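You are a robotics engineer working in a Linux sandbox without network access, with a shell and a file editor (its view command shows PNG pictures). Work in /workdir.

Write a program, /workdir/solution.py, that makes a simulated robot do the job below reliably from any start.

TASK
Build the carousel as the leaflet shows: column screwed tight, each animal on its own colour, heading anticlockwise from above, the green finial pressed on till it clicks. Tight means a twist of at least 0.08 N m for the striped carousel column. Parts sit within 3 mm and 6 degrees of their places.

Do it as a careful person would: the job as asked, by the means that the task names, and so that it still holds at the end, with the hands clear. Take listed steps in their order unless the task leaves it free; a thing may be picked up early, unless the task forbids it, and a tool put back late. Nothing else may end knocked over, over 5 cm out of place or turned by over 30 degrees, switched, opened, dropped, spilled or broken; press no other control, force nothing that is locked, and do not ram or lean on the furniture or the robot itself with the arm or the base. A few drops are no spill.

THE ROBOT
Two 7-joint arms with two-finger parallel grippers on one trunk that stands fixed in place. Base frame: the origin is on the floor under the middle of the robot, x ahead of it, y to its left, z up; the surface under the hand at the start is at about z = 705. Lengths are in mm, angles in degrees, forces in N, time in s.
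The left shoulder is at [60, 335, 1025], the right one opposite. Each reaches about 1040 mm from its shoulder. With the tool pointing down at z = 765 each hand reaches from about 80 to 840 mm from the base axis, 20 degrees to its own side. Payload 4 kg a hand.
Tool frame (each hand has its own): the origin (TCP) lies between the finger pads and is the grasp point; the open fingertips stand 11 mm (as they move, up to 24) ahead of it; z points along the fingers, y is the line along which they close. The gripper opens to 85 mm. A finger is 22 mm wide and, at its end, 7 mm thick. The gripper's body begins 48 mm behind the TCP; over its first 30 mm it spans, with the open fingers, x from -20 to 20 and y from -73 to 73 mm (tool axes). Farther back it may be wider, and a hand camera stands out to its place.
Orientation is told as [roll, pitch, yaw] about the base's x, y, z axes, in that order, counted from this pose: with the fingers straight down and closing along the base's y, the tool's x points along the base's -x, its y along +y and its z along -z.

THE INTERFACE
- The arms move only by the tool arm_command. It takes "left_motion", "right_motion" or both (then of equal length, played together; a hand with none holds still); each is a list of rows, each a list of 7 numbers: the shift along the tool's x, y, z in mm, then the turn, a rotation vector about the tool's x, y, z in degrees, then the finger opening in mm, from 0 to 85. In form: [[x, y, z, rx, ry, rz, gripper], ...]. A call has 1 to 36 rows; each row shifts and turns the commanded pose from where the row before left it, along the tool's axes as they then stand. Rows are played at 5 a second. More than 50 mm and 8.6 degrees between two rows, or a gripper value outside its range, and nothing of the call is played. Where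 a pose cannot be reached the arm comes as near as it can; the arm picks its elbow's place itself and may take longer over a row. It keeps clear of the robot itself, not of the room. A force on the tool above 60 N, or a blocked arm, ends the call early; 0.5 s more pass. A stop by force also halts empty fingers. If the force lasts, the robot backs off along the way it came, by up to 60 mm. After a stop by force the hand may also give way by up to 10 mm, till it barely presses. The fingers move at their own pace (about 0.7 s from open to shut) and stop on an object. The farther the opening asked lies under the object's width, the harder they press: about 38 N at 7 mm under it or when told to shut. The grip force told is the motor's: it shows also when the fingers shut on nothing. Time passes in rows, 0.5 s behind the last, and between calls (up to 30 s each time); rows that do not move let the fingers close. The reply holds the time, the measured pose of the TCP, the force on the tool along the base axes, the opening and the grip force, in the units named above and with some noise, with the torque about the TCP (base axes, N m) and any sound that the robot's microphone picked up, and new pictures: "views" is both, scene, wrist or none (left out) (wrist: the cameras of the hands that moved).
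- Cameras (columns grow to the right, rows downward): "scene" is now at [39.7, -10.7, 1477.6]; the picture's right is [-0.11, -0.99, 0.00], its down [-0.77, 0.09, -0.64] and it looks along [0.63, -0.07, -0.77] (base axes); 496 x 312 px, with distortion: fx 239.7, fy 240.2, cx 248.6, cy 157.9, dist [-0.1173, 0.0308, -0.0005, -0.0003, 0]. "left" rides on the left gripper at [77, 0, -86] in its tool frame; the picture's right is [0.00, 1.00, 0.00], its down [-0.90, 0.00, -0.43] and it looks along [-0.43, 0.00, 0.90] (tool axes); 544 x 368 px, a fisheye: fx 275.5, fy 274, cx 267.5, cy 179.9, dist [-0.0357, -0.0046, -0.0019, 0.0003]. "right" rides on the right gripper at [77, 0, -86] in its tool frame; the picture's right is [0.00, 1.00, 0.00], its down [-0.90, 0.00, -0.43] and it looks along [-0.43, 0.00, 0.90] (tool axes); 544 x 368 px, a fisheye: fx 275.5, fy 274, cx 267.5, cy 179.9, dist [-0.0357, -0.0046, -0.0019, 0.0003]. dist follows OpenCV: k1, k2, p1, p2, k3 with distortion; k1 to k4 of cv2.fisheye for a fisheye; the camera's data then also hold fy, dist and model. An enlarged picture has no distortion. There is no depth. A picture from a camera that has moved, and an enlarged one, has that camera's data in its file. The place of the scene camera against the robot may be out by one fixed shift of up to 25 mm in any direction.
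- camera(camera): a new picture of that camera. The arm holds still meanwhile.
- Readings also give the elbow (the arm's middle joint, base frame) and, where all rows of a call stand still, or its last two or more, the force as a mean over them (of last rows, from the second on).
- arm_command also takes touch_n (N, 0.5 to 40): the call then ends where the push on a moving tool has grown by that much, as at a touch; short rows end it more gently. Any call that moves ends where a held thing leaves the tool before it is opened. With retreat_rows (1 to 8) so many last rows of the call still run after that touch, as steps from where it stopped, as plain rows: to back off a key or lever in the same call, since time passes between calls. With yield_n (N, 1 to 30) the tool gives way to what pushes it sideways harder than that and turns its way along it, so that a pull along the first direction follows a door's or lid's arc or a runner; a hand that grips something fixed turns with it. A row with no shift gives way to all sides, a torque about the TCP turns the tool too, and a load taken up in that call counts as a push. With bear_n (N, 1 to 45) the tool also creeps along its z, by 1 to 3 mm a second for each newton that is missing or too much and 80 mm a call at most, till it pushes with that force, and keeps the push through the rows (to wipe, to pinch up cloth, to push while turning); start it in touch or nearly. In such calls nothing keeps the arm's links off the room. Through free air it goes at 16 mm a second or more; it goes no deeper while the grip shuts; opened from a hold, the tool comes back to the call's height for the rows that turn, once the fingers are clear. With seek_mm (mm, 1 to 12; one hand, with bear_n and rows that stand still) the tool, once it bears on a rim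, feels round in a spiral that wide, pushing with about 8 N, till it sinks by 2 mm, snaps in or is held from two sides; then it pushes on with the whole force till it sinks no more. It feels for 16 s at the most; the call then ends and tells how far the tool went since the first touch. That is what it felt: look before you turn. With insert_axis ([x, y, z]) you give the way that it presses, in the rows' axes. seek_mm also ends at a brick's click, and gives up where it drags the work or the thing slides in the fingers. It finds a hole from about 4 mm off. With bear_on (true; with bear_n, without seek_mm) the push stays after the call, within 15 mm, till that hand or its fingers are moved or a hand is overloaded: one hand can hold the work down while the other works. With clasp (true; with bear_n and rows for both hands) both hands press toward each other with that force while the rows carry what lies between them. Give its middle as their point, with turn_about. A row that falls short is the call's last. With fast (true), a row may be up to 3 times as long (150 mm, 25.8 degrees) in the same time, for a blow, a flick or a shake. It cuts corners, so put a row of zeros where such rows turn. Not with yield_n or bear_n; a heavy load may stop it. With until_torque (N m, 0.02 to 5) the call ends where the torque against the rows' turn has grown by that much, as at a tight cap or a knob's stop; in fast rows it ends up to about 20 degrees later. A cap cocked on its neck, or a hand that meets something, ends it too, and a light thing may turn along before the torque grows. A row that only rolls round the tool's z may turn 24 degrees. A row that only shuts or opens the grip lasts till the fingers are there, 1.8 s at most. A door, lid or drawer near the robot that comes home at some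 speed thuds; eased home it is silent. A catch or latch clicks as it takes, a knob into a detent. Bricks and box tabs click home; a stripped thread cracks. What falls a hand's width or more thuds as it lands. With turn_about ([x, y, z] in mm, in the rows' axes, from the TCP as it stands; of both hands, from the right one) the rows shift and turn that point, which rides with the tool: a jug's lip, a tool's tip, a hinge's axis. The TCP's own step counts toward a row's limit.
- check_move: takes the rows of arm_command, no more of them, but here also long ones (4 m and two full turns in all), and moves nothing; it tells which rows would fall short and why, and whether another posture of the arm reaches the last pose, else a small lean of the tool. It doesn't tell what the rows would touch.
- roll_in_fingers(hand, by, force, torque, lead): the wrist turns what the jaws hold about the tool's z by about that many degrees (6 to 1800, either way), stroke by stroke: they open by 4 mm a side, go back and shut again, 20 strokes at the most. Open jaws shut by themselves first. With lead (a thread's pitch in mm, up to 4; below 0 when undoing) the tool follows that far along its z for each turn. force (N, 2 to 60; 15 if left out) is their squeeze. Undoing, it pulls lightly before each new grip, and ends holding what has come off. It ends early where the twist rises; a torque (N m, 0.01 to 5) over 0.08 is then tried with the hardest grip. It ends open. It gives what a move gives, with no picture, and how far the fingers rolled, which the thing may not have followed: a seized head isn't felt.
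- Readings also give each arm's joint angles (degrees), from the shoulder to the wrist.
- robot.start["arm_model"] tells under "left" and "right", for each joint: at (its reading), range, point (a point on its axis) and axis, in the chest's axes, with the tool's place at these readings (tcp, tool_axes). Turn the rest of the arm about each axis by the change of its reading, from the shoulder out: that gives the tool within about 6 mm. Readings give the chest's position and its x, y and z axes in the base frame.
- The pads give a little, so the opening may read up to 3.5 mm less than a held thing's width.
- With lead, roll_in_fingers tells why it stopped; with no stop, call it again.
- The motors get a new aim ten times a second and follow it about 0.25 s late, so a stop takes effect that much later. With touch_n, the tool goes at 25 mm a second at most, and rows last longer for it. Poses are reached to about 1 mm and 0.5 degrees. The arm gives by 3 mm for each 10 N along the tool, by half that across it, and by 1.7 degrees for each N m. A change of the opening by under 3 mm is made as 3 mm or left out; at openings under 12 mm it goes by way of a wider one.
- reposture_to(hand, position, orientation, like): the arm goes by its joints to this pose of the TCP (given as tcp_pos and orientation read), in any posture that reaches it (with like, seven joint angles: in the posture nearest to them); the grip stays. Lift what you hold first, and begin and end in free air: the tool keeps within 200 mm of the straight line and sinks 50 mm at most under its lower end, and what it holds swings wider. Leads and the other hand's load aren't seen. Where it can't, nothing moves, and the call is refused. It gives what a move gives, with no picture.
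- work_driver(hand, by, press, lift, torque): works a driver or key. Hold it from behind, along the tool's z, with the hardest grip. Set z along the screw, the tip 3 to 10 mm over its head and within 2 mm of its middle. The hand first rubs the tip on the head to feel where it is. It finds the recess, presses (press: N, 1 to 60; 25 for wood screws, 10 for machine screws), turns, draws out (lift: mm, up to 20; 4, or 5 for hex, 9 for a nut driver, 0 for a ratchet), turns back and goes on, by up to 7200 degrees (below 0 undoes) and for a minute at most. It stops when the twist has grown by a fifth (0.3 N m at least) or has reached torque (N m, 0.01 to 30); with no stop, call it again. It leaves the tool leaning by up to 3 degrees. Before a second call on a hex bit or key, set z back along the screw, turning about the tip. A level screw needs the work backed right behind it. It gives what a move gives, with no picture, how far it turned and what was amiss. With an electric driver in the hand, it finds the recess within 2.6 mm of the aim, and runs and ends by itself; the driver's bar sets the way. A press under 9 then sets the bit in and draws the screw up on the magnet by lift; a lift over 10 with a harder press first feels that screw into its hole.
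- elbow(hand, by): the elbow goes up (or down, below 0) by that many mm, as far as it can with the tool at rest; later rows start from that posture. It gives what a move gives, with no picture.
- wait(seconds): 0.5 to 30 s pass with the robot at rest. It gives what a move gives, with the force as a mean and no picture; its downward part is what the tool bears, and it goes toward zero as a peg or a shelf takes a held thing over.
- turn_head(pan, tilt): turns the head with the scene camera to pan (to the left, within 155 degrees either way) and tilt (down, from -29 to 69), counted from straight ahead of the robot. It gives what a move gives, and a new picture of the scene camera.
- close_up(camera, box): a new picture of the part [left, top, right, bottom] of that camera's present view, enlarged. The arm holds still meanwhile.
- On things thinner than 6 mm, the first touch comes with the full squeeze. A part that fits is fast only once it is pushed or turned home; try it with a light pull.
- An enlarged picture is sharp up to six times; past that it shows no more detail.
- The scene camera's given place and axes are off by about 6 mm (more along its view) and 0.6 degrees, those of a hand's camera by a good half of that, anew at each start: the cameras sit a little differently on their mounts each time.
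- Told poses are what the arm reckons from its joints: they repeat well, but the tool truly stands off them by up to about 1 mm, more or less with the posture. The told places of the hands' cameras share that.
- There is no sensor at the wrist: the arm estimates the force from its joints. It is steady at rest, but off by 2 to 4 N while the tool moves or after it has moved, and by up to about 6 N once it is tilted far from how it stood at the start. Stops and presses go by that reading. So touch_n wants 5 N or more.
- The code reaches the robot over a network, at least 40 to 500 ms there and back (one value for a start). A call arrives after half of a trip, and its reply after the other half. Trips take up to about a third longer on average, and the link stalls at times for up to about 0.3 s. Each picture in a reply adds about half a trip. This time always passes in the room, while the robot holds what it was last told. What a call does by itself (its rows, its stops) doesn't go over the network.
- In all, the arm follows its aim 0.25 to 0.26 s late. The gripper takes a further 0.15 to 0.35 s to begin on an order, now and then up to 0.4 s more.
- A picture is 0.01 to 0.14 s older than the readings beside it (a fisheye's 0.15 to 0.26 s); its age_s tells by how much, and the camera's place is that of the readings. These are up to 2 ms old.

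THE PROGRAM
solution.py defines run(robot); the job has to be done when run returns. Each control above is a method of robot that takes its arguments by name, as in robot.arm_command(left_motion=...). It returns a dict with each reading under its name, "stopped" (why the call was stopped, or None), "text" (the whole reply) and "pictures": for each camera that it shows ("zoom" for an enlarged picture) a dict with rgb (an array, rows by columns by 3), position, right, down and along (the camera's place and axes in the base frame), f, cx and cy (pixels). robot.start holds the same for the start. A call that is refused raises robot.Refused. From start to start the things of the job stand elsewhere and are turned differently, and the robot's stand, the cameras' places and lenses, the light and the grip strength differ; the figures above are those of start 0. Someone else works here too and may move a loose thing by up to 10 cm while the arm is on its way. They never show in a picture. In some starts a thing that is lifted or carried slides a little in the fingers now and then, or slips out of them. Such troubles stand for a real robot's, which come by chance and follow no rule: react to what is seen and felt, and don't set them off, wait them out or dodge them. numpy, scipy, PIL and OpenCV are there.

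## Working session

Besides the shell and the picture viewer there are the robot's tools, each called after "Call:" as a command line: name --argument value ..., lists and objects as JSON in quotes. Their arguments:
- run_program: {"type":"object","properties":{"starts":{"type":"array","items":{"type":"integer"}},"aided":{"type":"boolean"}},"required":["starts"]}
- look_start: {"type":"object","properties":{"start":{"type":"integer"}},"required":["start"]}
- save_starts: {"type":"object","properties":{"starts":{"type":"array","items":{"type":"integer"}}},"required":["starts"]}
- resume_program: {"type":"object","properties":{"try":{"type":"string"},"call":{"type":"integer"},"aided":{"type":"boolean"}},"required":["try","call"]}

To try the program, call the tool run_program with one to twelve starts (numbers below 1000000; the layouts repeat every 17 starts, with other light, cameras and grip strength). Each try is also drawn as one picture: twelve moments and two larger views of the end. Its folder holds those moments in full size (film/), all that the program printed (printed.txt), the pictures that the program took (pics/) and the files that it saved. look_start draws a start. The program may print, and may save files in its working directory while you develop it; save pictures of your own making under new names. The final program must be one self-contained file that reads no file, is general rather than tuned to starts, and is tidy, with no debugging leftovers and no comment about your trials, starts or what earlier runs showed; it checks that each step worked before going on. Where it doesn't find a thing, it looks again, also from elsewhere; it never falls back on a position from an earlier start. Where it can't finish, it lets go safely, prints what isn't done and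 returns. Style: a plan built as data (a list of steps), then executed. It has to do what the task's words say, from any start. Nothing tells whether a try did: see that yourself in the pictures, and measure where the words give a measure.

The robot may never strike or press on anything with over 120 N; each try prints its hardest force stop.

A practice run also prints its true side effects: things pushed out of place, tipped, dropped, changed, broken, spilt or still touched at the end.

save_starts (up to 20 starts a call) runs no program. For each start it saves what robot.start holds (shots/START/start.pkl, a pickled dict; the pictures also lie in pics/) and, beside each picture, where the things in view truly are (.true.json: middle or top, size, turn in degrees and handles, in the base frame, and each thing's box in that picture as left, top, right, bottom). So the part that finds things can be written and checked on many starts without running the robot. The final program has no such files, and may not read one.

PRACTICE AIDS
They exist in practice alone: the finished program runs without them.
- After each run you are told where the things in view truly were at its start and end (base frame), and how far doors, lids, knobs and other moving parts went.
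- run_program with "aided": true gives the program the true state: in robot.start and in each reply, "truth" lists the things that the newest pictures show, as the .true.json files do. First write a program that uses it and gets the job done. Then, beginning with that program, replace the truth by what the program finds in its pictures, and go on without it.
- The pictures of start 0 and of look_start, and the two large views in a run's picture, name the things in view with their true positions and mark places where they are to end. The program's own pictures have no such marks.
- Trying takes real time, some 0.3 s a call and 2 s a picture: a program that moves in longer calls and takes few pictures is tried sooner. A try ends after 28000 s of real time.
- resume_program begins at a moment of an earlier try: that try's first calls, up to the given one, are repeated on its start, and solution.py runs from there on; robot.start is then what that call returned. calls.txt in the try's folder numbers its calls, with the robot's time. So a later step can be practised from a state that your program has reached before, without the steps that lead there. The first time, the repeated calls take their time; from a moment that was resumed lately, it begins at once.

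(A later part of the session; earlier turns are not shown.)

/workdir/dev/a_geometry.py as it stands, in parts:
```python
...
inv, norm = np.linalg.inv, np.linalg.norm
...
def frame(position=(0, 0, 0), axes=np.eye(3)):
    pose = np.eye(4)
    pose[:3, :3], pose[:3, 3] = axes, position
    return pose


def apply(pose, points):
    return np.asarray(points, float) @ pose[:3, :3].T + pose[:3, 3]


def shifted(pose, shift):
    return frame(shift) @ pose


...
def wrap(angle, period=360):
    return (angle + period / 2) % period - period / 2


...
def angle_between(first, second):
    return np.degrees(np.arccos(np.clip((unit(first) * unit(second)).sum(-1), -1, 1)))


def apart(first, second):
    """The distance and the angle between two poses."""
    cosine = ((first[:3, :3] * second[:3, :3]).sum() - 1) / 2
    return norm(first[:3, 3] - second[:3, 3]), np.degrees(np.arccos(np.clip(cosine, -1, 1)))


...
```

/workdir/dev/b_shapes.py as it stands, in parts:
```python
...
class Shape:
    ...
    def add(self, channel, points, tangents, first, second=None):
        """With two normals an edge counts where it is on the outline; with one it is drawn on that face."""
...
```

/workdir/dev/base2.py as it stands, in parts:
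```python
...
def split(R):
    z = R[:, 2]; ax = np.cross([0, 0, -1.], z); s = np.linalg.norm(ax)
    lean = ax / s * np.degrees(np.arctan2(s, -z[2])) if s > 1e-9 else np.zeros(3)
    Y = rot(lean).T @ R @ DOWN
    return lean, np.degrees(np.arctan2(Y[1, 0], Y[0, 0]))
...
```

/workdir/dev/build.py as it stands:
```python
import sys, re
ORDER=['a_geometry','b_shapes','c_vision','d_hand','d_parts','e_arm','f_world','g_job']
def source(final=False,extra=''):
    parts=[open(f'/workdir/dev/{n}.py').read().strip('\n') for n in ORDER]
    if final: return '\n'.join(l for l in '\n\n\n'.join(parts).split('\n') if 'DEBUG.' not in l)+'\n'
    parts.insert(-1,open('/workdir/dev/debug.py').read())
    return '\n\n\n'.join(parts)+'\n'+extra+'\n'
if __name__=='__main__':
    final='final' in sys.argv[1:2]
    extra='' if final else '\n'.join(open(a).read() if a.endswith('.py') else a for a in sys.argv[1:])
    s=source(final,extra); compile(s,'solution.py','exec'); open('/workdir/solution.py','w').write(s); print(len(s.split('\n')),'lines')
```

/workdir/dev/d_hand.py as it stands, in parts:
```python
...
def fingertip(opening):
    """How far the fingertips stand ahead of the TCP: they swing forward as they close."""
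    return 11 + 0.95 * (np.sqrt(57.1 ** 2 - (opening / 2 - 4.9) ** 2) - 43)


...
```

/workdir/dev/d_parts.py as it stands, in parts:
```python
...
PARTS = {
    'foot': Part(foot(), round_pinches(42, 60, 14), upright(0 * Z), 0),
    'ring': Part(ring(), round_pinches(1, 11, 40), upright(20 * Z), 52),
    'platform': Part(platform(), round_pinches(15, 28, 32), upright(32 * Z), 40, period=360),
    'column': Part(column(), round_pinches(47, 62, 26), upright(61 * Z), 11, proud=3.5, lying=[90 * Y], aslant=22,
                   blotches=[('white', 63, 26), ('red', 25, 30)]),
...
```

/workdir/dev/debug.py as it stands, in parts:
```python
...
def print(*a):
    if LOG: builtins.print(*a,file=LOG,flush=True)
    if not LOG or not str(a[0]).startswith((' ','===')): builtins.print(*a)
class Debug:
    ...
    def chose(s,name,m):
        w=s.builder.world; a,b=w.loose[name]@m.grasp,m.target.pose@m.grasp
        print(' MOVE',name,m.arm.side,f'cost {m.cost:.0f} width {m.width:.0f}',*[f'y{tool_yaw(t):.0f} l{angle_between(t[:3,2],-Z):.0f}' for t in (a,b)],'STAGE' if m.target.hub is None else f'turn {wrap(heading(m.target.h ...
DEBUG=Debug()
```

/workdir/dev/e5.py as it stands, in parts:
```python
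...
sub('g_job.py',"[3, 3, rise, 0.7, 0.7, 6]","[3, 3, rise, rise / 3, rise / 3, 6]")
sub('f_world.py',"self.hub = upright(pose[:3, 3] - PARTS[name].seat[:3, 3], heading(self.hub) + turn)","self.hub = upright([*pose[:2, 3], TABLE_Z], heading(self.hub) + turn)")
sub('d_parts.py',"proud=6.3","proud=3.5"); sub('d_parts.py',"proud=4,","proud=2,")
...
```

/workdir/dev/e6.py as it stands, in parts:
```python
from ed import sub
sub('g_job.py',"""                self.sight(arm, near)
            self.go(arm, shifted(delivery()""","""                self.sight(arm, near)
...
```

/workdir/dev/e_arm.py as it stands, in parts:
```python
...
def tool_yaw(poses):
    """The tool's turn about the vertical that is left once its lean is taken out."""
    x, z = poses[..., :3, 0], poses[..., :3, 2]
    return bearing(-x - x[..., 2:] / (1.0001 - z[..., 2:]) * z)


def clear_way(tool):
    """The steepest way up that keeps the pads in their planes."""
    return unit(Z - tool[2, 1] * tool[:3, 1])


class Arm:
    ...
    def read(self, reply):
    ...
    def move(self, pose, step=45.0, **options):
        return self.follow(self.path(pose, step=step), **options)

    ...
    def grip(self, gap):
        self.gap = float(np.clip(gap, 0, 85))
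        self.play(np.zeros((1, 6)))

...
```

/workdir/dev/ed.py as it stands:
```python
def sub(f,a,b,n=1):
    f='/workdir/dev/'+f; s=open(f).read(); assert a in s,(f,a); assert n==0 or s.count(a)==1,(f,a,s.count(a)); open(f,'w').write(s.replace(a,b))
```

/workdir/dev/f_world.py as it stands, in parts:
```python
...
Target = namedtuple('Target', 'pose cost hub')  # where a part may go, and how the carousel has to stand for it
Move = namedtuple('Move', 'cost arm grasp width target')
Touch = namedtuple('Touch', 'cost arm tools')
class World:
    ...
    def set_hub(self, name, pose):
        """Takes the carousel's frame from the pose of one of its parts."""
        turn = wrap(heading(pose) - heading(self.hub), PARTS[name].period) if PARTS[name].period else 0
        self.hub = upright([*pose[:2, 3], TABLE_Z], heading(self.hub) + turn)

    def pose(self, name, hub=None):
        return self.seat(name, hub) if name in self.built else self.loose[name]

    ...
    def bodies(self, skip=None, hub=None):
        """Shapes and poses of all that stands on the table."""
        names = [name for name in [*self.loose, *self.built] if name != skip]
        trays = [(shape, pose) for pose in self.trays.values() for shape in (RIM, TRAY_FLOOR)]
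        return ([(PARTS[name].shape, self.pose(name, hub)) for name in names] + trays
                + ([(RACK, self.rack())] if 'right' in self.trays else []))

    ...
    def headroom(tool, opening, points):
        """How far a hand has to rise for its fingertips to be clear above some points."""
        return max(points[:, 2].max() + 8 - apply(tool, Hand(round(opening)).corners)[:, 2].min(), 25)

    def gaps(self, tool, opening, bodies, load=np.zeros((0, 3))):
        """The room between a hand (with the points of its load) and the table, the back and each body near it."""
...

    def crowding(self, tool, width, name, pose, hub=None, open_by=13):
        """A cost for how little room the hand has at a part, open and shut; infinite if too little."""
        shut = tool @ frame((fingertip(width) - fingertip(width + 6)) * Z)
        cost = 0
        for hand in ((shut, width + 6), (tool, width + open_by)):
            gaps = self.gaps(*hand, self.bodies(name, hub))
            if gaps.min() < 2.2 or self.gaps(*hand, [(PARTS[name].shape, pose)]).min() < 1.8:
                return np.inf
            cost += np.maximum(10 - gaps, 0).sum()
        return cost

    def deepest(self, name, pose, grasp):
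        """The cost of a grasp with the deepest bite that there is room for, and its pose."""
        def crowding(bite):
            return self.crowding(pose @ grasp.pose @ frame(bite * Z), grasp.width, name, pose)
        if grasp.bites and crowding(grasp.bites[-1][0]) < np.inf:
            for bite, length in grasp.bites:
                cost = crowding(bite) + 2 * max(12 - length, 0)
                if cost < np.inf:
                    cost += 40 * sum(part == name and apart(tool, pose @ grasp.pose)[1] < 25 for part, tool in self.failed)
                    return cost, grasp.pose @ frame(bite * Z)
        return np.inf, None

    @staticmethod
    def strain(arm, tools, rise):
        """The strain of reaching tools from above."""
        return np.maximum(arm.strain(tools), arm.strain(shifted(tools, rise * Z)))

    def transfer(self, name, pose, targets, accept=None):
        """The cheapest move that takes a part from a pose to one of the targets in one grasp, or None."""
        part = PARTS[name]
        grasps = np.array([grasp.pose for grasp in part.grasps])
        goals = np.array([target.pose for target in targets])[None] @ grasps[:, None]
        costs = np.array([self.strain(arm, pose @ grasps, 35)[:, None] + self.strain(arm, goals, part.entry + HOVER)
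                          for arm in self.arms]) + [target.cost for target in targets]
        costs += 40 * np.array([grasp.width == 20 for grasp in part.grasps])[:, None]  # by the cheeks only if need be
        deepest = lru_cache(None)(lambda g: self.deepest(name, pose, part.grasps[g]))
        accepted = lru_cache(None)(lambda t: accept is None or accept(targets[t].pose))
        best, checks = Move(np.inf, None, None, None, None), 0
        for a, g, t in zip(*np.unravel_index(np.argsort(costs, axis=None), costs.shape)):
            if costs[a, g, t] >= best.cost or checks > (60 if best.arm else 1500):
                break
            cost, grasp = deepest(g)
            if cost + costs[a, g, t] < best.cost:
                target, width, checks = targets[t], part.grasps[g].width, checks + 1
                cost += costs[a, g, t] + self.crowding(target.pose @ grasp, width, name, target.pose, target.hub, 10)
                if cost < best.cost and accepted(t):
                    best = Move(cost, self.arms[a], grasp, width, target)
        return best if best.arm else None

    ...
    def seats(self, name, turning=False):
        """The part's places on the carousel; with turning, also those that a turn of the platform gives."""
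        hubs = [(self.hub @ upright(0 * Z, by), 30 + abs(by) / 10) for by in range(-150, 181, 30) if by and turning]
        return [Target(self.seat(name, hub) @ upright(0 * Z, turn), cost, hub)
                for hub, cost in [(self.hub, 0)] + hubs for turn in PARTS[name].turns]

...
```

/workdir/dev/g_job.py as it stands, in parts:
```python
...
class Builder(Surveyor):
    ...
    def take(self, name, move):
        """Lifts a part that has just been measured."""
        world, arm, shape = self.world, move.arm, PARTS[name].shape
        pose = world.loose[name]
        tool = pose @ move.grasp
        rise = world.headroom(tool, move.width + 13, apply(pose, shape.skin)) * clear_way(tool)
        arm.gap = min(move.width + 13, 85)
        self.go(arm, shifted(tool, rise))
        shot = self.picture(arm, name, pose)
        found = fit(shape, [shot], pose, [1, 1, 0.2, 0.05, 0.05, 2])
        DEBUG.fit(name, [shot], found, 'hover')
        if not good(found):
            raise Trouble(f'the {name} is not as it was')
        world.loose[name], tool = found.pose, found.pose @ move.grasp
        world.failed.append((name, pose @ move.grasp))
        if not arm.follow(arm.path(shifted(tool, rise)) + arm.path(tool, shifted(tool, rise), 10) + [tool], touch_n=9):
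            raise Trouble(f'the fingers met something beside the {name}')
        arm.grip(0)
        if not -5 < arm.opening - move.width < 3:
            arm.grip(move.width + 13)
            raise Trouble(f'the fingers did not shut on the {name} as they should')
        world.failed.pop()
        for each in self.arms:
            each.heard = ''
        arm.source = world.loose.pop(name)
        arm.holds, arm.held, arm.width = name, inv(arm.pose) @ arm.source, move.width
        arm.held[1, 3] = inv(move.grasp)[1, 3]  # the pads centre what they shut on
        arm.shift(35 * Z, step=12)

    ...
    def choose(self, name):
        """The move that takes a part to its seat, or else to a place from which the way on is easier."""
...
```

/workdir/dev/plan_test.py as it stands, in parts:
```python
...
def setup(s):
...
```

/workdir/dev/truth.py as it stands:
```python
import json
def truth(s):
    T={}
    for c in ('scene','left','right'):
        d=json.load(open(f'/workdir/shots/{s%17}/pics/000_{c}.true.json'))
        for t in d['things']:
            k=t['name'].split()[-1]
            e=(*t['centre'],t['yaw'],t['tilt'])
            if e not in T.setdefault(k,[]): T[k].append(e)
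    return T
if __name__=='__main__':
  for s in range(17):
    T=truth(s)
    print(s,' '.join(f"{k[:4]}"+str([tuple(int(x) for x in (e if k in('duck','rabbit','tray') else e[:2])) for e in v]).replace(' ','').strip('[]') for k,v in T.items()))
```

```bash
cd /workdir/dev; cat > t18.py <<'EOF'
import sys; dx=float(sys.argv[1])
exec(open('plan_test.py').read().split("if __name__")[0])
b=setup(4); w=b.world
w.loose={k:shifted(v,dx*X) for k,v in w.loose.items()}; w.trays={k:shifted(v,dx*X) for k,v in w.trays.items()}; w.hub=shifted(w.hub,dx*X)
for name in list(PARTS)[1:]:
    try:
        m=b.choose(name)
        for _ in range(3):
            if m.target.hub is None: w.loose[name]=m.target.pose; m=b.choose(name)
    except Trouble as e: print('   !!!',e); w.built.append(name); continue
    w.hub=m.target.hub; w.loose.pop(name); w.built.append(name)
    if name=='platform': w.set_hub(name,m.target.pose)
EOF
(timeout 560 python3 t18.py 20 > /tmp/p1.txt 2>&1 & timeout 560 python3 t18.py 50 > /tmp/p2.txt 2>&1; wait); cat /tmp/p1.txt /tmp/p2.txt
```

```text
   !!! no grasp takes the ring to its place
 MOVE platform left cost 68 width 32 y-165 l25 y150 l25 turn 0 cpu 5
 MOVE column right cost 54 width 26 y-5 l15 y75 l15 turn 0 cpu 5
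 MOVE red pole right cost 19 width 8 y-178 l5 y-135 l5 turn 0 cpu 5
 MOVE yellow pole right cost 51 width 8 y92 l15 y45 l15 turn 0 cpu 6
 MOVE blue pole right cost 23 width 8 y-178 l5 y165 l5 turn 0 cpu 6
 MOVE pink pole right cost 52 width 8 y32 l15 y75 l15 turn 0 cpu 6
 MOVE dog left cost 138 width 58 y-177 l37 y165 l37 turn -120 cpu 6
 MOVE duck right cost 56 width 58 y177 l1 y90 l1 STAGE cpu 21
 MOVE duck right cost 67 width 58 y90 l25 y75 l25 turn 0 cpu 22
 MOVE fish right cost 130 width 56 y163 l25 y-105 l25 turn -90 cpu 22
 MOVE rabbit right cost 181 width 58 y-161 l48 y-98 l48 turn -90 cpu 25
 MOVE canopy right cost 23 width 26 y177 l10 y-165 l10 turn 0 cpu 25
 MOVE finial right cost 45 width 23 y-125 l5 y-165 l5 turn 0 cpu 26
   !!! no grasp takes the ring to its place
 MOVE platform left cost 79 width 32 y-165 l30 y150 l30 turn 0 cpu 4
 MOVE column right cost 65 width 26 y-5 l25 y-45 l25 turn 0 cpu 4
 MOVE red pole right cost 40 width 8 y-118 l10 y-30 l10 turn 0 cpu 4
 MOVE yellow pole right cost 68 width 8 y77 l20 y-0 l20 turn 0 cpu 5
 MOVE blue pole right cost 48 width 8 y32 l15 y-15 l15 turn 0 cpu 5
 MOVE pink pole right cost 62 width 8 y32 l20 y90 l20 turn 0 cpu 5
 MOVE dog left cost 122 width 58 y-177 l25 y135 l25 turn -150 cpu 5
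 MOVE duck right cost 56 width 58 y177 l1 y90 l1 STAGE cpu 18
 MOVE duck right cost 68 width 58 y-90 l25 y-135 l25 turn 0 cpu 18
 MOVE fish right cost 131 width 56 y163 l30 y-105 l30 turn -60 cpu 19
 MOVE rabbit right cost 182 width 58 y-161 l48 y-98 l48 turn -90 cpu 21
 MOVE canopy right cost 36 width 26 y177 l15 y-165 l15 turn 0 cpu 21
 MOVE finial right cost 57 width 23 y-125 l15 y-165 l15 turn 0 cpu 22
```

```bash
cd /workdir/dev; cat > t19.py <<'EOF'
import sys; dx=20
exec(open('plan_test.py').read().split("if __name__")[0])
b=setup(4); w=b.world
w.loose={k:shifted(v,dx*X) for k,v in w.loose.items()}; w.trays={k:shifted(v,dx*X) for k,v in w.trays.items()}; w.hub=shifted(w.hub,dx*X)
name='ring'; P=PARTS[name]; pose=w.loose[name]; print(inv(w.trays['left'])@pose[:,3])
import collections
R=collections.defaultdict(lambda:[0,0,0,0,0,set()])
for g in P.grasps:
    lean=round(angle_between(g.pose[:3,2],-Z)); r=R[lean]; r[0]+=1
    if not g.bites: continue
    r[5].add((g.bites[0],g.bites[-1]))
    if w.strain(b.arms[0],pose@g.pose,35)<np.inf:
        r[1]+=1
        c,t=w.deepest(name,pose,g)
        if c<np.inf:
            r[2]+=1
            ok=[T for T in w.seats(name) if w.strain(b.arms[0],T.pose@t,74)<np.inf]
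            r[3]+=bool(ok); r[4]+=any(w.crowding(T.pose@t,40,name,T.pose,T.hub,10)<np.inf for T in ok)
for k,v in R.items(): print(k,v[:5],list(v[5])[:1])
EOF
python3 t19.py
```

```text
[  79.06 -100.49    6.      1.  ]
0 [24, 0, 0, 0, 0] [((13, np.float64(10.0)), (0, np.float64(5.0)))]
5 [48, 0, 0, 0, 0] [((13, np.float64(10.0)), (0, np.float64(5.0)))]
10 [48, 0, 0, 0, 0] [((13, np.float64(10.0)), (0, np.float64(5.0)))]
15 [48, 0, 0, 0, 0] [((13, np.float64(10.0)), (0, np.float64(5.0)))]
20 [48, 6, 0, 0, 0] [((13, np.float64(10.0)), (0, np.float64(5.0)))]
25 [48, 10, 0, 0, 0] [((13, np.float64(10.0)), (0, np.float64(5.0)))]
30 [48, 14, 0, 0, 0] [((13, np.float64(10.0)), (0, np.float64(5.0)))]
37 [48, 14, 0, 0, 0] [((13, np.float64(10.0)), (0, np.float64(5.0)))]
45 [48, 12, 0, 0, 0] [((13, np.float64(10.0)), (0, np.float64(5.0)))]
53 [48, 14, 0, 0, 0] [((13, np.float64(10.0)), (0, np.float64(5.0)))]
60 [48, 14, 0, 0, 0] [((13, np.float64(10.0)), (0, np.float64(5.0)))]
```

```bash
cd /workdir/dev; python3 - <<'EOF'
from ed import sub
sub('f_world.py',"Move = namedtuple('Move', 'cost arm grasp width target')","Move = namedtuple('Move', 'cost arm grasp width gap target')  # gap: the opening with which the hand comes down")
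sub('f_world.py',"def crowding(self, tool, width, name, pose, hub=None, open_by=13):","def crowding(self, tool, width, gap, name, pose, hub=None):")
sub('f_world.py',"(tool, width + open_by)):","(tool, gap)):")
sub('f_world.py','''        """The cost of a grasp with the deepest bite that there is room for, and its pose."""
        def crowding(bite):
            return self.crowding(pose @ grasp.pose @ frame(bite * Z), grasp.width, name, pose)
        if grasp.bites and crowding(grasp.bites[-1][0]) < np.inf:
            for bite, length in grasp.bites:
                cost = crowding(bite) + 2 * max(12 - length, 0)
                if cost < np.inf:
                    cost += 40 * sum(part == name and apart(tool, pose @ grasp.pose)[1] < 25 for part, tool in self.failed)
                    return cost, grasp.pose @ frame(bite * Z)
        return np.inf, None
''','''        """A grasp with the widest opening and the deepest bite that there is room for: its cost, pose and opening."""
        def crowding(bite, gap):
            return self.crowding(pose @ grasp.pose @ frame(bite * Z), grasp.width, gap, name, pose)
        failures = sum(part == name and apart(tool, pose @ grasp.pose)[1] < 25 for part, tool in self.failed)
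        for gap, cramped in ((grasp.width + 13, 0), (grasp.width + 7, 25)):
            if grasp.bites and crowding(grasp.bites[-1][0], gap) < np.inf:
                for bite, length in grasp.bites:
                    cost = crowding(bite, gap) + 2 * max(12 - length, 0) + 40 * failures + cramped
                    if cost < np.inf:
                        return cost, grasp.pose @ frame(bite * Z), gap
        return np.inf, None, None
''')
sub('f_world.py',"best, checks = Move(np.inf, None, None, None, None), 0","best, checks = Move(np.inf, *[None] * 5), 0")
sub('f_world.py',"cost, grasp = deepest(g)","cost, grasp, gap = deepest(g)")
sub('f_world.py',"""                cost += costs[a, g, t] + self.crowding(target.pose @ grasp, width, name, target.pose, target.hub, 10)
""","""                cost += costs[a, g, t]
                cost += self.crowding(target.pose @ grasp, width, width + 10, name, target.pose, target.hub)
""")
sub('f_world.py',"Move(cost, self.arms[a], grasp, width, target)","Move(cost, self.arms[a], grasp, width, gap, target)")
sub('g_job.py',"""        rise = world.headroom(tool, move.width + 13, apply(pose, shape.skin)) * clear_way(tool)
        arm.gap = min(move.width + 13, 85)
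""","""        rise = world.headroom(tool, move.gap, apply(pose, shape.skin)) * clear_way(tool)
        arm.gap = move.gap
""")
sub('g_job.py',"arm.grip(move.width + 13)","arm.grip(move.gap)")
sub('debug.py',"width {m.width:.0f}'","width {m.width:.0f}+{m.gap-m.width:.0f}'")
EOF
sed -i 's/for name in list(PARTS)\[1:\]:/for name in list(PARTS)[1:2]:/' t18.py; for d in 0 20 35 50; do python3 t18.py $d; done; python3 build.py
```

```text
 MOVE ring left cost 107 width 40+13 y130 l20 y150 l20 turn 0 cpu 3
   !!! no grasp takes the ring to its place
   !!! no grasp takes the ring to its place
   !!! no grasp takes the ring to its place
1663 lines
```

```bash
cd /workdir/dev; sed -i 's/c,t=w.deepest/c,t,_=w.deepest/' t19.py; cat >> t19.py <<'EOF'
for g in P.grasps:
    if g.bites and w.strain(b.arms[0],pose@g.pose,35)<np.inf and round(angle_between(g.pose[:3,2],-Z)) in(20,25) and abs(wrap(tool_yaw(pose@g.pose)-160))<90:
        tool=pose@g.pose; shut=tool@frame((fingertip(40)-fingertip(46))*Z)
        print(round(tool_yaw(tool)),round(angle_between(g.pose[:3,2],-Z)),w.gaps(shut,46,w.bodies(name)),w.gaps(shut,46,[(P.shape,pose)])[2:])
EOF
python3 t19.py | cut -c1-150
```

```text
[  79.06 -100.49    6.      1.  ]
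0 [24, 0, 0, 0, 0] [((13, np.float64(10.0)), (0, np.float64(5.0)))]
5 [48, 0, 0, 0, 0] [((13, np.float64(10.0)), (0, np.float64(5.0)))]
10 [48, 0, 0, 0, 0] [((13, np.float64(10.0)), (0, np.float64(5.0)))]
15 [48, 0, 0, 0, 0] [((13, np.float64(10.0)), (0, np.float64(5.0)))]
20 [48, 6, 0, 0, 0] [((13, np.float64(10.0)), (0, np.float64(5.0)))]
25 [48, 10, 0, 0, 0] [((13, np.float64(10.0)), (0, np.float64(5.0)))]
30 [48, 14, 0, 0, 0] [((13, np.float64(10.0)), (0, np.float64(5.0)))]
37 [48, 14, 0, 0, 0] [((13, np.float64(10.0)), (0, np.float64(5.0)))]
45 [48, 12, 0, 0, 0] [((13, np.float64(10.0)), (0, np.float64(5.0)))]
53 [48, 14, 0, 0, 0] [((13, np.float64(10.0)), (0, np.float64(5.0)))]
60 [48, 14, 0, 0, 0] [((13, np.float64(10.0)), (0, np.float64(5.0)))]
175 20 [  9.78  94.66  29.75 -12.82  30.    29.75   4.01   3.75] [3.]
175 25 [  9.25  95.74  29.75 -12.36  30.    29.75   4.01   3.25] [3.]
-170 25 [ 9.25 93.3  29.75 -7.09 30.   29.75  3.93  3.25] [3.05]
130 25 [ 9.25 80.04 29.75 -0.25 30.   30.   29.75  9.09  3.25] [3.02]
145 20 [ 9.78 82.65 29.75 -1.69 30.   29.75  7.75  3.75] [3.01]
145 25 [ 9.25 83.63 29.75 -3.3  30.   30.   29.75  8.5   3.25] [3.01]
160 20 [ 9.78 87.84 29.75 -0.23 30.   29.75  6.55  3.75] [3.05]
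160 25 [ 9.25 88.89 29.75 -7.23 30.   29.75  6.65  3.25] [3.05]
```

Call:
run_program --starts '[4,1,2,3]' --aided true

```text
start 4: the program ran to its end; ended at 1175 s after 606 calls; force stops 0; side effects: none; picture: runs/020_start4/film.png
truly, at the start (base frame, mm): carousel foot middle [731.0, -154.0, 741.0], turned -91.0 degrees; wooden spacer ring middle [806.0, 37.0, 717.0], turned -95.0 degrees; carousel platform middle [770.0, 191.0, 725.0], turned -75.0 degrees; carousel pole middle [662.0, -337.0, 761.0], turned -88.0 degrees; carousel pole middle [712.0, -336.0, 761.0], turned -88.0 degrees; carousel pole middle [762.0, -334.0, 761.0], turned -88.0 degrees; carousel pole middle [812.0, -333.0, 761.0], turned -88.0 degrees; carousel dog middle [656.0, 236.0, 732.0], turned -87.0 degrees; carousel duck middle [651.0, -426.0, 731.0], turned 87.0 degrees; carousel fish middle [648.0, 123.0, 729.0], turned -107.0 degrees; carousel rabbit middle [656.0, -528.0, 733.0], turned -78.0 degrees; carousel canopy middle [771.0, -484.0, 730.0], turned -78.0 degrees; striped carousel column middle [726.0, 45.0, 765.0], turned -95.0 degrees; carousel finial middle [651.0, 44.0, 724.0], turned -95.0 degrees; wooden play tray middle [740.0, -440.0, 718.0], turned -88.0 degrees; wooden play tray middle [736.0, 144.0, 712.0], turned -95.0 degrees
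truly, at the end (base frame, mm): carousel foot middle [689.0, -155.0, 741.0], turned -65.0 degrees; wooden spacer ring middle [689.0, -155.0, 731.0], turned -160.0 degrees; carousel platform middle [689.0, -154.0, 751.0], turned -36.0 degrees; carousel pole middle [741.0, -146.0, 790.0], turned -30.0 degrees; carousel pole middle [681.0, -102.0, 790.0], turned 87.0 degrees; carousel pole middle [637.0, -163.0, 790.0], turned 22.0 degrees; carousel pole middle [697.0, -207.0, 790.0], turned 119.0 degrees; carousel dog middle [741.0, -145.0, 772.0], turned 103.0 degrees; carousel duck middle [680.0, -103.0, 771.0], turned -172.0 degrees; carousel fish middle [637.0, -163.0, 769.0], turned -80.0 degrees; carousel rabbit middle [697.0, -206.0, 773.0], turned 9.0 degrees; carousel canopy middle [689.0, -155.0, 847.0], turned -36.0 degrees; striped carousel column middle [689.0, -155.0, 820.0], turned -87.0 degrees; carousel finial middle [689.0, -155.0, 880.0], turned -134.0 degrees
truly, parts that move: top grey drawer slides from 0 (shut) to 296 (open) mm: 0 at the start, 0 to 0 on the way, 0 at the end; left birch drawer slides from 0 (shut) to 304 (open) mm: 0 at the start, 0 to 0 on the way, 0 at the end; middle birch drawer slides from 0 (shut) to 304 (open) mm: 0 at the start, 0 to 0 on the way, 0 at the end
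Trouble with the platform on the ring: it slipped out of the fingers
The carousel is built.

start 1: the program ran to its end; ended at 789 s after 498 calls; force stops 0; side effects: none; picture: runs/020_start1/film.png
truly, at the start (base frame, mm): carousel foot middle [659.0, -62.0, 741.0], turned -78.0 degrees; wooden spacer ring middle [724.0, 111.0, 717.0], turned -93.0 degrees; carousel platform middle [683.0, 264.0, 725.0], turned -73.0 degrees; carousel pole middle [560.0, -245.0, 761.0], turned -90.0 degrees; carousel pole middle [610.0, -245.0, 761.0], turned -90.0 degrees; carousel pole middle [660.0, -245.0, 761.0], turned -90.0 degrees; carousel pole middle [710.0, -245.0, 761.0], turned -90.0 degrees; carousel dog middle [567.0, 304.0, 732.0], turned -85.0 degrees; carousel duck middle [530.0, -305.0, 731.0], turned -149.0 degrees; carousel fish middle [564.0, 190.0, 729.0], turned -105.0 degrees; carousel rabbit middle [533.0, -393.0, 734.0], turned -14.0 degrees; carousel canopy middle [665.0, -395.0, 730.0], turned -80.0 degrees; striped carousel column middle [644.0, 116.0, 765.0], turned -93.0 degrees; carousel finial middle [569.0, 112.0, 724.0], turned -93.0 degrees; wooden play tray middle [650.0, 215.0, 712.0], turned -93.0 degrees; wooden play tray middle [635.0, -350.0, 718.0], turned -90.0 degrees
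truly, at the end (base frame, mm): carousel foot middle [661.0, -63.0, 741.0], turned -79.0 degrees; wooden spacer ring middle [661.0, -63.0, 731.0], turned -144.0 degrees; carousel platform middle [661.0, -63.0, 751.0], turned -151.0 degrees; carousel pole middle [647.0, -114.0, 790.0], turned -165.0 degrees; carousel pole middle [712.0, -78.0, 790.0], turned -132.0 degrees; carousel pole middle [675.0, -12.0, 790.0], turned -161.0 degrees; carousel pole middle [610.0, -49.0, 790.0], turned -71.0 degrees; carousel dog middle [648.0, -114.0, 772.0], turned -16.0 degrees; carousel duck middle [713.0, -77.0, 771.0], turned 74.0 degrees; carousel fish middle [674.0, -12.0, 769.0], turned 165.0 degrees; carousel rabbit middle [611.0, -49.0, 773.0], turned -106.0 degrees; carousel canopy middle [660.0, -64.0, 847.0], turned -61.0 degrees; striped carousel column middle [661.0, -63.0, 820.0], turned -109.0 degrees; carousel finial middle [661.0, -63.0, 880.0], turned -123.0 degrees; wooden play tray middle [635.0, -350.0, 718.0], turned -90.0 degrees
truly, parts that move: top grey drawer slides from 0 (shut) to 296 (open) mm: 0 at the start, 0 to 0 on the way, 0 at the end; left birch drawer slides from 0 (shut) to 304 (open) mm: 0 at the start, 0 to 0 on the way, 0 at the end; middle birch drawer slides from 0 (shut) to 304 (open) mm: 0 at the start, 0 to 0 on the way, 0 at the end
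Trouble with the duck on its colour: the duck is not as it was
Trouble with the duck on its colour: the duck is not where it was
The carousel is built.

start 2: the program ran to its end; ended at 543 s after 274 calls; force stops 0; side effects: none; picture: runs/020_start2/film.png
truly, at the start (base frame, mm): carousel foot middle [541.0, -106.0, 741.0], turned -87.0 degrees; wooden spacer ring middle [652.0, 69.0, 717.0], turned -97.0 degrees; carousel platform middle [622.0, 224.0, 725.0], turned -77.0 degrees; carousel pole middle [490.0, -289.0, 761.0], turned -83.0 degrees; carousel pole middle [540.0, -283.0, 761.0], turned -83.0 degrees; carousel pole middle [589.0, -277.0, 761.0], turned -83.0 degrees; carousel pole middle [639.0, -271.0, 761.0], turned -83.0 degrees; carousel dog middle [509.0, 273.0, 732.0], turned -89.0 degrees; carousel duck middle [488.0, -379.0, 731.0], turned 92.0 degrees; carousel fish middle [497.0, 160.0, 729.0], turned -109.0 degrees; carousel rabbit middle [502.0, -479.0, 733.0], turned -73.0 degrees; carousel canopy middle [612.0, -425.0, 730.0], turned -73.0 degrees; striped carousel column middle [573.0, 79.0, 765.0], turned -97.0 degrees; carousel finial middle [497.0, 81.0, 724.0], turned -97.0 degrees; wooden play tray middle [577.0, -384.0, 718.0], turned -83.0 degrees; wooden play tray middle [586.0, 178.0, 712.0], turned -97.0 degrees
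truly, at the end (base frame, mm): carousel foot middle [543.0, -108.0, 741.0], turned -88.0 degrees; wooden spacer ring middle [543.0, -108.0, 731.0], turned 174.0 degrees; carousel platform middle [543.0, -108.0, 751.0], turned -106.0 degrees; carousel pole middle [528.0, -227.0, 709.0], turned -86.0 degrees; carousel pole middle [540.0, -283.0, 761.0], turned -83.0 degrees; carousel pole middle [589.0, -277.0, 761.0], turned -83.0 degrees; carousel pole middle [639.0, -271.0, 761.0], turned -83.0 degrees; carousel dog middle [509.0, 273.0, 732.0], turned -89.0 degrees; carousel duck middle [488.0, -379.0, 731.0], turned 92.0 degrees; carousel fish middle [497.0, 160.0, 729.0], turned -109.0 degrees; carousel rabbit middle [502.0, -479.0, 733.0], turned -73.0 degrees; carousel canopy middle [612.0, -425.0, 730.0], turned -73.0 degrees; striped carousel column middle [543.0, -108.0, 820.0], turned -115.0 degrees; carousel finial middle [497.0, 81.0, 724.0], turned -97.0 degrees; wooden play tray middle [577.0, -384.0, 718.0], turned -83.0 degrees; middle birch drawer middle [581.0, -528.0, 591.0], slid to 0.0 (shut 0.0, open 304.0)
truly, parts that move: top grey drawer slides from 0 (shut) to 296 (open) mm: 0 at the start, 0 to 0 on the way, 0 at the end; middle birch drawer slides from 0 (shut) to 304 (open) mm: 0 at the start, 0 to 0 on the way, 0 at the end; left birch drawer slides from 0 (shut) to 304 (open) mm: 0 at the start, 0 to 0 on the way, 0 at the end
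Trouble with the red pole in its hole: the red pole does not sit right
Trouble with the red pole in its hole: no grasp takes the red pole to its place
Trouble with the red pole in its hole: no grasp takes the red pole to its place
Trouble with the red pole in its hole: no grasp takes the red pole to its place
Trouble with the red pole in its hole: no grasp takes the red pole to its place
Trouble with the red pole in its hole: no grasp takes the red pole to its place
Trouble with the red pole in its hole: no grasp takes the red pole to its place
Trouble with the red pole in its hole: no grasp takes the red pole to its place
Not done: the red pole in its hole; the yellow pole in its hole; the blue pole in its hole; the pink pole in its hole; the dog on its colour; the duck on its colour; the fish on its colour; the rabbit on its colour; the dog still heading right; the duck still heading right; the fish still heading right; the rabbit still heading right; the red pole set upright; the yellow pole set upright; the blue pole set upright; the pink pole set upright; the canopy on the poles; the finial on the spindle; the finial pressed home

start 3: the program ran to its end; ended at 763 s after 475 calls; force stops 0; side effects: none; picture: runs/020_start3/film.png
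truly, at the start (base frame, mm): carousel foot middle [671.0, 55.0, 741.0], turned 112.0 degrees; wooden spacer ring middle [718.0, 281.0, 717.0], turned -85.0 degrees; carousel platform middle [654.0, 426.0, 725.0], turned -65.0 degrees; carousel pole middle [560.0, -145.0, 761.0], turned -90.0 degrees; carousel pole middle [610.0, -145.0, 761.0], turned -90.0 degrees; carousel pole middle [660.0, -145.0, 761.0], turned -90.0 degrees; carousel pole middle [710.0, -145.0, 761.0], turned -90.0 degrees; carousel dog middle [533.0, 449.0, 732.0], turned -77.0 degrees; carousel duck middle [547.0, -234.0, 731.0], turned 85.0 degrees; carousel fish middle [547.0, 336.0, 729.0], turned -97.0 degrees; carousel rabbit middle [536.0, -321.0, 733.0], turned 154.0 degrees; carousel canopy middle [661.0, -284.0, 730.0], turned 175.0 degrees; striped carousel column middle [638.0, 274.0, 765.0], turned -85.0 degrees; carousel finial middle [564.0, 259.0, 724.0], turned -85.0 degrees; wooden play tray middle [635.0, -250.0, 718.0], turned -90.0 degrees; wooden play tray middle [629.0, 373.0, 712.0], turned -85.0 degrees
truly, at the end (base frame, mm): carousel foot middle [672.0, 54.0, 741.0], turned 111.0 degrees; wooden spacer ring middle [673.0, 55.0, 731.0], turned -97.0 degrees; carousel platform middle [673.0, 54.0, 751.0], turned -136.0 degrees; carousel pole middle [672.0, 1.0, 790.0], turned -104.0 degrees; carousel pole middle [726.0, 53.0, 790.0], turned -90.0 degrees; carousel pole middle [674.0, 107.0, 790.0], turned -61.0 degrees; carousel pole middle [620.0, 55.0, 790.0], turned -76.0 degrees; carousel dog middle [672.0, 1.0, 772.0], turned -1.0 degrees; carousel duck middle [726.0, 53.0, 771.0], turned 87.0 degrees; carousel fish middle [673.0, 107.0, 769.0],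 turned 179.0 degrees; carousel rabbit middle [620.0, 56.0, 773.0], turned -91.0 degrees; carousel canopy middle [672.0, 54.0, 847.0], turned -136.0 degrees; striped carousel column middle [672.0, 54.0, 820.0], turned -101.0 degrees; carousel finial middle [672.0, 54.0, 880.0], turned -66.0 degrees; wooden play tray middle [629.0, 373.0, 712.0], turned -85.0 degrees
truly, parts that move: top grey drawer slides from 0 (shut) to 296 (open) mm: 0 at the start, 0 to 0 on the way, 0 at the end; left birch drawer slides from 0 (shut) to 304 (open) mm: 0 at the start, 0 to 0 on the way, 0 at the end; middle birch drawer slides from 0 (shut) to 304 (open) mm: 0 at the start, 0 to 0 on the way, 0 at the end
The carousel is built.
```

```bash
cd /workdir/dev; python3 lg.py 020 | grep -v "^ MOVE.*turn\|Not done" | cut -c1-165
```

```text
##### 020_start1
= 5 column on stud call 85 t 157 cpu 28
  in hand change (-0.6,0.3,-12.9) (-0.0,-0.0,-0.0)
= 11 dog on its colour call 289 t 425 cpu 44
= 12 duck on its colour call 319 t 481 cpu 51
 FIT duck hover [100] (531.9,-305.2,711.4) y-148.4 t(-0.2,-0.1) 0.0 0  T d(-56.1,-1.8,-0.1) y-147 t0
!! Trouble with the duck on its colour: the duck is not as it was
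 FIT duck measured [101] (561.0,-288.7,722.6) y150.3 t(78.4,-50.5) 0.13 20  T d(-37.5,-0.4,-9.6) y-147 t0
!! Trouble with the duck on its colour: the duck is not where it was
 FIT duck held [109] (680.8,-113.9,861.5) y16.2 t(-0.1,-0.2) 0.56 83  T d(-0.2,-0.6,1.0) y16 t0
= 13 fish on its colour call 350 t 541 cpu 60
 FIT blue pole seated [120] (673.6,-11.5,740.0) y-104.1 t(-2.3,-1.3) 0.62 152  T d(-0.5,0.5,-0.1) y-162 t3
= 14 rabbit on its colour call 381 t 602 cpu 69
 MOVE rabbit right cost 90 width 20+13 y166 l0 y-150 l0 STAGE cpu 76
= 17 fish still heading right call 416 t 676 cpu 84
 FIT fish seated [141] (673.1,-11.9,756.1) y-14.3 t(-0.6,-1.7) 0.67 69  T d(-1.5,0.3,5.0) y165 t0
= 18 rabbit still heading right call 421 t 683 cpu 86
 FIT rabbit seated [145] (611.3,-47.9,753.0) y-105.5 t(0.3,-0.4) 0.81 140  T d(1.1,0.9,2.4) y-106 t0
= 23 canopy on poles call 435 t 698 cpu 90
 FIT canopy seated [159] (661.6,-63.6,828.0) y-105.5 t(-0.0,-0.0) 0.65 192  T d(0.6,0.4,-0.0) y-61 t0
= 24 finial on spindle call 452 t 727 cpu 93
 LOWERED finial height 4.2 [0.18 0.36]
 LOWERED finial height 5.7 [ 1.18 -0.39]
= 25 finial pressed home call 483 t 769 cpu 98
 #494 t783 r 1 (662.6,-63.2,918.1) y-150 l1 F(-5,-0,16) M0.2 o0.0 q83,12 heard: snap
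= 26 hands clear call 497 t 784 cpu 99
!! The carousel is built.
  last: 26
##### 020_start2
= 7 red pole in its hole call 230 t 424 cpu 30
 FIT red pole held [73] (560.9,-153.3,753.6) y-16.5 t(1.0,4.9) 0.94 167  T d(-2.9,0.9,-20.6) y-100 t0
  in hand change (-7.3,1.3,-20.2) (1.2,5.0,-0.4)
 LOWERED red pole height -7.9 [-0.3   0.53]
 FIT red pole seated [75] (568.2,-153.8,740.0) y-61.2 t(0.0,0.0) 0.0 0  T d(40.2,73.2,81.0) y-86 t90
 FIT red pole seated [77] (568.1,-153.5,740.0) y-61.2 t(0.8,2.9) 0.0 0  T d(42.6,72.7,80.9) y-86 t90
 FIT red pole seated [79] (567.7,-154.0,740.0) y-61.2 t(2.9,-0.8) 0.0 0  T d(39.0,70.5,80.9) y-86 t90
 FIT red pole seated [81] (568.0,-154.2,740.0) y-61.2 t(-3.4,-0.7) 0.09 22  T d(39.4,75.8,80.9) y-86 t90
!! Trouble with the red pole in its hole: the red pole does not sit right
!! Trouble with the red pole in its hole: no grasp takes the red pole to its place
!! Trouble with the red pole in its hole: no grasp takes the red pole to its place
!! Trouble with the red pole in its hole: no grasp takes the red pole to its place
!! Trouble with the red pole in its hole: no grasp takes the red pole to its place
!! Trouble with the red pole in its hole: no grasp takes the red pole to its place
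!! Trouble with the red pole in its hole: no grasp takes the red pole to its place
!! Trouble with the red pole in its hole: no grasp takes the red pole to its place
  last: 7
##### 020_start3
= 5 column on stud call 84 t 149 cpu 21
 FIT column held [50] (671.2,55.2,798.4) y-15.2 t(-0.0,-0.5) 0.82 191  T d(-0.3,0.2,-2.1) y-100 t0
= 6 column screwed tight call 101 t 175 cpu 24
 FIT column seated [59] (672.5,54.8,762.4) y-61.0 t(-0.1,0.2) 0.78 208  T d(0.6,0.8,-3.1) y-101 t0
= 10 pink pole in its hole call 271 t 403 cpu 35
 LOWERED pink pole height -2.8 [0.7  0.54]
= 11 dog on its colour call 289 t 428 cpu 38
 FIT dog held [95] (628.5,32.8,881.4) y-59.4 t(-15.4,26.0) 0.54 76  T d(0.1,0.4,0.5) y-60 t30
 FIT dog held [96] (625.2,28.2,861.3) y-61.7 t(0.2,0.5) 0.58 82  T d(-0.2,0.3,-0.7) y-62 t0
= 12 duck on its colour call 319 t 490 cpu 46
  in hand change (2.2,-0.2,-0.4) (-0.1,-3.5,1.7)
= 13 fish on its colour call 350 t 547 cpu 52
= 14 rabbit on its colour call 380 t 608 cpu 61
 FIT rabbit seated [128] (618.3,56.0,752.2) y-92.7 t(0.1,2.8) 0.65 102  T d(-0.6,-0.1,1.5) y-91 t0
= 25 finial pressed home call 457 t 740 cpu 81
 #471 t756 l 1 (673.3,52.7,917.4) y150 l1 F(-3,1,18) M-0.06 o0.0 q86,9 heard: snap
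 FIT canopy seated [160] (672.2,52.8,828.0) y-91.4 t(-0.0,-0.0) 0.67 218  T d(0.2,-1.2,0.0) y-136 t0
= 26 hands clear call 474 t 757 cpu 82
!! The carousel is built.
  last: 26
##### 020_start4
= 3 ring on axle call 46 t 95 cpu 14
 FIT ring held [33] (682.9,-104.7,868.6) y0.1 t(0.1,0.1) 0.79 138  T d(-0.1,-0.7,2.6) y-99 t2
 FIT ring held [34] (730.7,-154.1,797.4) y0.0 t(0.1,0.3) 0.89 153  T d(-0.3,-0.1,2.4) y-99 t2
  in hand change (-0.2,0.4,-1.9) (-0.0,0.2,-0.1)
= 4 platform on ring call 64 t 135 cpu 19
 #72 t158 l 16 (633.6,-96.6,893.6) y150 l15 F(2,0,1) M-0.31 o0.0 q60,0 stopped in row 15 (left hand): the held thing left the tool; the commanded pose is now the mea
!! Trouble with the platform on the ring: it slipped out of the fingers
= 5 column on stud call 120 t 258 cpu 44
 FIT column seated [71] (733.0,-152.5,768.6) y-59.6 t(-0.0,-0.0) 0.66 135  T d(-0.0,0.5,-0.9) y-111 t0
= 9 blue pole in its hole call 287 t 520 cpu 55
 FIT blue pole held [97] (706.2,-105.3,773.2) y0.5 t(-0.0,-0.2) 0.61 76  T d(-1.0,0.7,0.2) y-90 t0
 FIT blue pole seated [99] (706.7,-106.9,740.0) y-58.5 t(-0.1,-0.1) 0.56 137  T d(-0.5,0.2,-0.0) y-90 t0
= 11 dog on its colour call 324 t 592 cpu 63
 FIT dog held [117] (682.3,-156.0,862.9) y-86.8 t(0.9,-0.1) 0.87 118  T d(-0.6,-2.2,-1.1) y-87 t4
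 FIT dog seated [119] (681.3,-154.7,753.1) y-86.3 t(0.2,0.1) 0.7 107  T d(-0.7,-0.7,2.1) y-86 t0
= 12 duck on its colour call 354 t 657 cpu 69
 MOVE duck right cost 54 width 58+13 y177 l1 y120 l1 STAGE cpu 85
= 13 fish on its colour call 385 t 754 cpu 108
 FIT platform seated [133] (724.0,-147.3,737.0) y82.0 t(0.0,0.0) 0.12 57  T d(35.0,7.7,-0.0) y77 t0
 FIT platform seated [134] (688.1,-154.8,737.0) y122.3 t(-0.0,0.0) 0.64 327  T d(-0.9,0.2,0.0) y77 t0
  in hand change (0.4,0.3,3.6) (0.2,-0.4,0.3)
= 14 rabbit on its colour call 429 t 858 cpu 124
= 20 yellow pole set upright call 486 t 975 cpu 147
 FIT yellow pole seated [176] (680.2,-101.6,740.0) y9.1 t(0.2,0.2) 0.67 121  T d(-0.6,0.3,0.0) y87 t0
= 24 finial on spindle call 512 t 1021 cpu 154
 LOWERED finial height 5.1 [0.58 0.05]
 LOWERED finial height 6.0 [1.69 0.31]
  in hand change (0.3,-0.1,-2.3) (-1.1,-0.4,-0.0)
 LOWERED finial height 3.6 [-0.25  0.45]
 LOWERED finial height 4.4 [-0.14  0.99]
 LOWERED finial height 3.1 [-0.26 -0.31]
 LOWERED finial height 4.1 [ 0.01 -0.16]
 LOWERED finial height 5.3 [2.5  1.31]
 LOWERED finial height 4.7 [0.8  2.53]
 LOWERED finial height 3.4 [-0.45 -0.51]
= 25 finial pressed home call 592 t 1152 cpu 166
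 #602 t1168 r 1 (690.2,-154.3,917.3) y-165 l1 F(-4,-2,15) M0.15 o0.0 q81,-3 heard: snap
= 26 hands clear call 605 t 1170 cpu 167
!! The carousel is built.
  last: 26
```

```bash
cd /workdir/dev; awk '/STEP 13/,/STEP 14/' ../runs/020_start4/log.txt | cut -c1-165 | grep -v "in hand" | head -22; awk '/STEP 7/,/STEP 8/' ../runs/020_start2/log.txt | cut -c1-165 | head -22
```

```text
=== STEP 13 the fish on its colour call 385 t 754 cpu 108
 MOVE fish right cost 131 width 56+13 y163 l25 y-117 l25 turn -120 cpu 108
   #386 t764 r 26 (722.0,-267.4,885.0) y-120 l30 F(-1,1,1) M-0.29 o67.2 q49,61
 FIT platform seated [131] (733.7,-151.8,737.2) y-177.4 t(-0.0,0.0) 0.98 348  T d(-0.3,0.2,0.2) y137 t0
 FIT blue pole seated [132] (787.1,-149.6,740.0) y-177.4 t(0.3,-0.2) 0.93 229  T d(-0.1,0.1,-0.0) y151 t0
   #389 t769 r 9 (784.3,-157.9,878.5) y-105 l18 F(-1,-1,2) M-0.02 o20.0 q81,63
   #390 t771 r 3 (785.6,-156.9,853.9) y-105 l18 F(-2,0,1) M-0.08 o20.0 q79,64 touch_n=7
   #391 t773 r 1 (785.5,-157.1,854.0) y-105 l18 F(-2,1,0) M-0.07 o8.0 q79,64
   #392 t778 r 23 (708.8,-209.3,855.2) y-105 l18 F(3,-1,5) M0.05 o8.4 q60,62
   #393 t780 r 1 (708.5,-209.2,854.9) y-105 l18 F(-1,0,0) M-0.13 o19.6 q60,62
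   #394 t781 r 2 (707.1,-206.1,882.8) y-105 l18 F(-1,-0,1) M-0.16 o19.6 q64,62
   #395 t784 r 7 (717.6,-215.6,913.1) y-105 l18 F(-1,0,1) M-0.18 o19.6 q70,63
 FIT platform seated [133] (724.0,-147.3,737.0) y82.0 t(0.0,0.0) 0.12 57  T d(35.0,7.7,-0.0) y77 t0
 FIT platform seated [134] (688.1,-154.8,737.0) y122.3 t(-0.0,0.0) 0.64 327  T d(-0.9,0.2,0.0) y77 t0
   #398 t792 r 10 (689.9,-288.3,865.9) y-90 l45 F(-1,-0,2) M-0.1 o19.6 q73,96
 FIT platform seated [135] (687.9,-155.0,737.3) y122.5 t(0.0,0.0) 0.95 398  T d(-1.1,-0.0,0.3) y77 t0
 MOVE fish right cost 124 width 56+13 y-17 l25 y93 l25 turn -30 cpu 118
   #400 t799 r 17 (742.3,-194.3,917.8) y-165 l0 F(-0,1,1) M0.03 o19.6 q95,2
 FIT platform seated [136] (688.4,-154.8,737.2) y122.5 t(-0.0,0.0) 0.93 340  T d(-0.6,0.2,0.2) y77 t0
 FIT blue pole seated [137] (717.0,-200.1,740.0) y122.6 t(-0.5,-0.4) 0.69 168  T d(-0.3,0.3,-0.0) y116 t0
   #403 t803 r 7 (716.2,-199.8,879.7) y-165 l0 F(0,1,1) M0.05 o19.6 q81,-0
   #404 t805 r 3 (716.3,-199.3,854.8) y-165 l0 F(-1,-0,2) M0.01 o19.6 q78,-1 touch_n=7
=== STEP 7 the red pole in its hole call 230 t 424 cpu 30
 MOVE red pole right cost 2 width 8+13 y-173 l0 y164 l0 turn 0 cpu 30
   #231 t432 l 23 (368.2,519.5,980.5) y-160 l0 F(-1,1,-1) M0.09 o40.6 q65,31
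   #232 t435 r 13 (514.7,-285.0,885.8) y-173 l0 F(-2,-2,-0) M0.02 o85.0 q56,-23
 FIT red pole measured [69] (490.0,-288.4,711.0) y0.4 t(0.1,0.0) 0.91 200  T d(0.1,0.6,-0.0) y-83 t0
 MOVE red pole right cost 2 width 8+13 y-180 l0 y164 l0 turn 0 cpu 30
   #234 t440 r 8 (490.2,-287.9,843.7) y-180 l0 F(0,-0,-0) M-0.03 o21.1 q47,-31
 FIT red pole hover [70] (489.8,-288.3,711.0) y0.4 t(0.1,0.0) 0.95 211  T d(-0.1,0.6,-0.0) y-83 t0
   #236 t443 r 6 (489.9,-288.6,807.8) y-180 l0 F(-0,0,3) M0.01 o21.1 q43,-34 touch_n=9
   #237 t445 r 1 (490.0,-288.7,808.1) y-180 l0 F(-0,0,3) M0.03 o8.2 q43,-34
   #238 t446 r 3 (489.2,-289.2,843.3) y-180 l0 F(-1,0,-2) M0.05 o8.2 q48,-32
   #239 t450 r 12 (475.5,-87.5,929.8) y164 l0 F(-1,-1,-0) M0.07 o8.2 q64,-64
 FIT platform seated [71] (542.6,-107.4,737.3) y-61.2 t(-0.0,0.0) 0.94 578  T d(-0.4,0.6,0.3) y-106 t0
 FIT red pole held [72] (475.6,-86.8,832.8) y-16.0 t(0.2,-0.1) 0.99 134  T d(-0.4,1.0,0.8) y-100 t0
  in hand change (-0.1,0.0,0.1) (-0.2,0.1,-0.0)
   #242 t455 r 12 (568.1,-154.6,870.7) y164 l0 F(-1,0,-0) M0.12 o8.2 q62,-54
 FIT red pole held [73] (560.9,-153.3,753.6) y-16.5 t(1.0,4.9) 0.94 167  T d(-2.9,0.9,-20.6) y-100 t0
  in hand change (-7.3,1.3,-20.2) (1.2,5.0,-0.4)
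   #244 t459 r 10 (565.6,-154.0,889.7) y-166 l5 F(-0,-0,1) M0.07 o8.2 q59,-30
   #245 t462 r 5 (564.7,-154.6,849.4) y-166 l5 F(0,-2,2) M0.13 o8.2 q52,-32 touch_n=7
 LOWERED red pole height -7.9 [-0.3   0.53]
   #246 t464 r 1 (564.8,-154.7,849.6) y-166 l5 F(-0,-2,2) M0.12 o17.6 q52,-32
```

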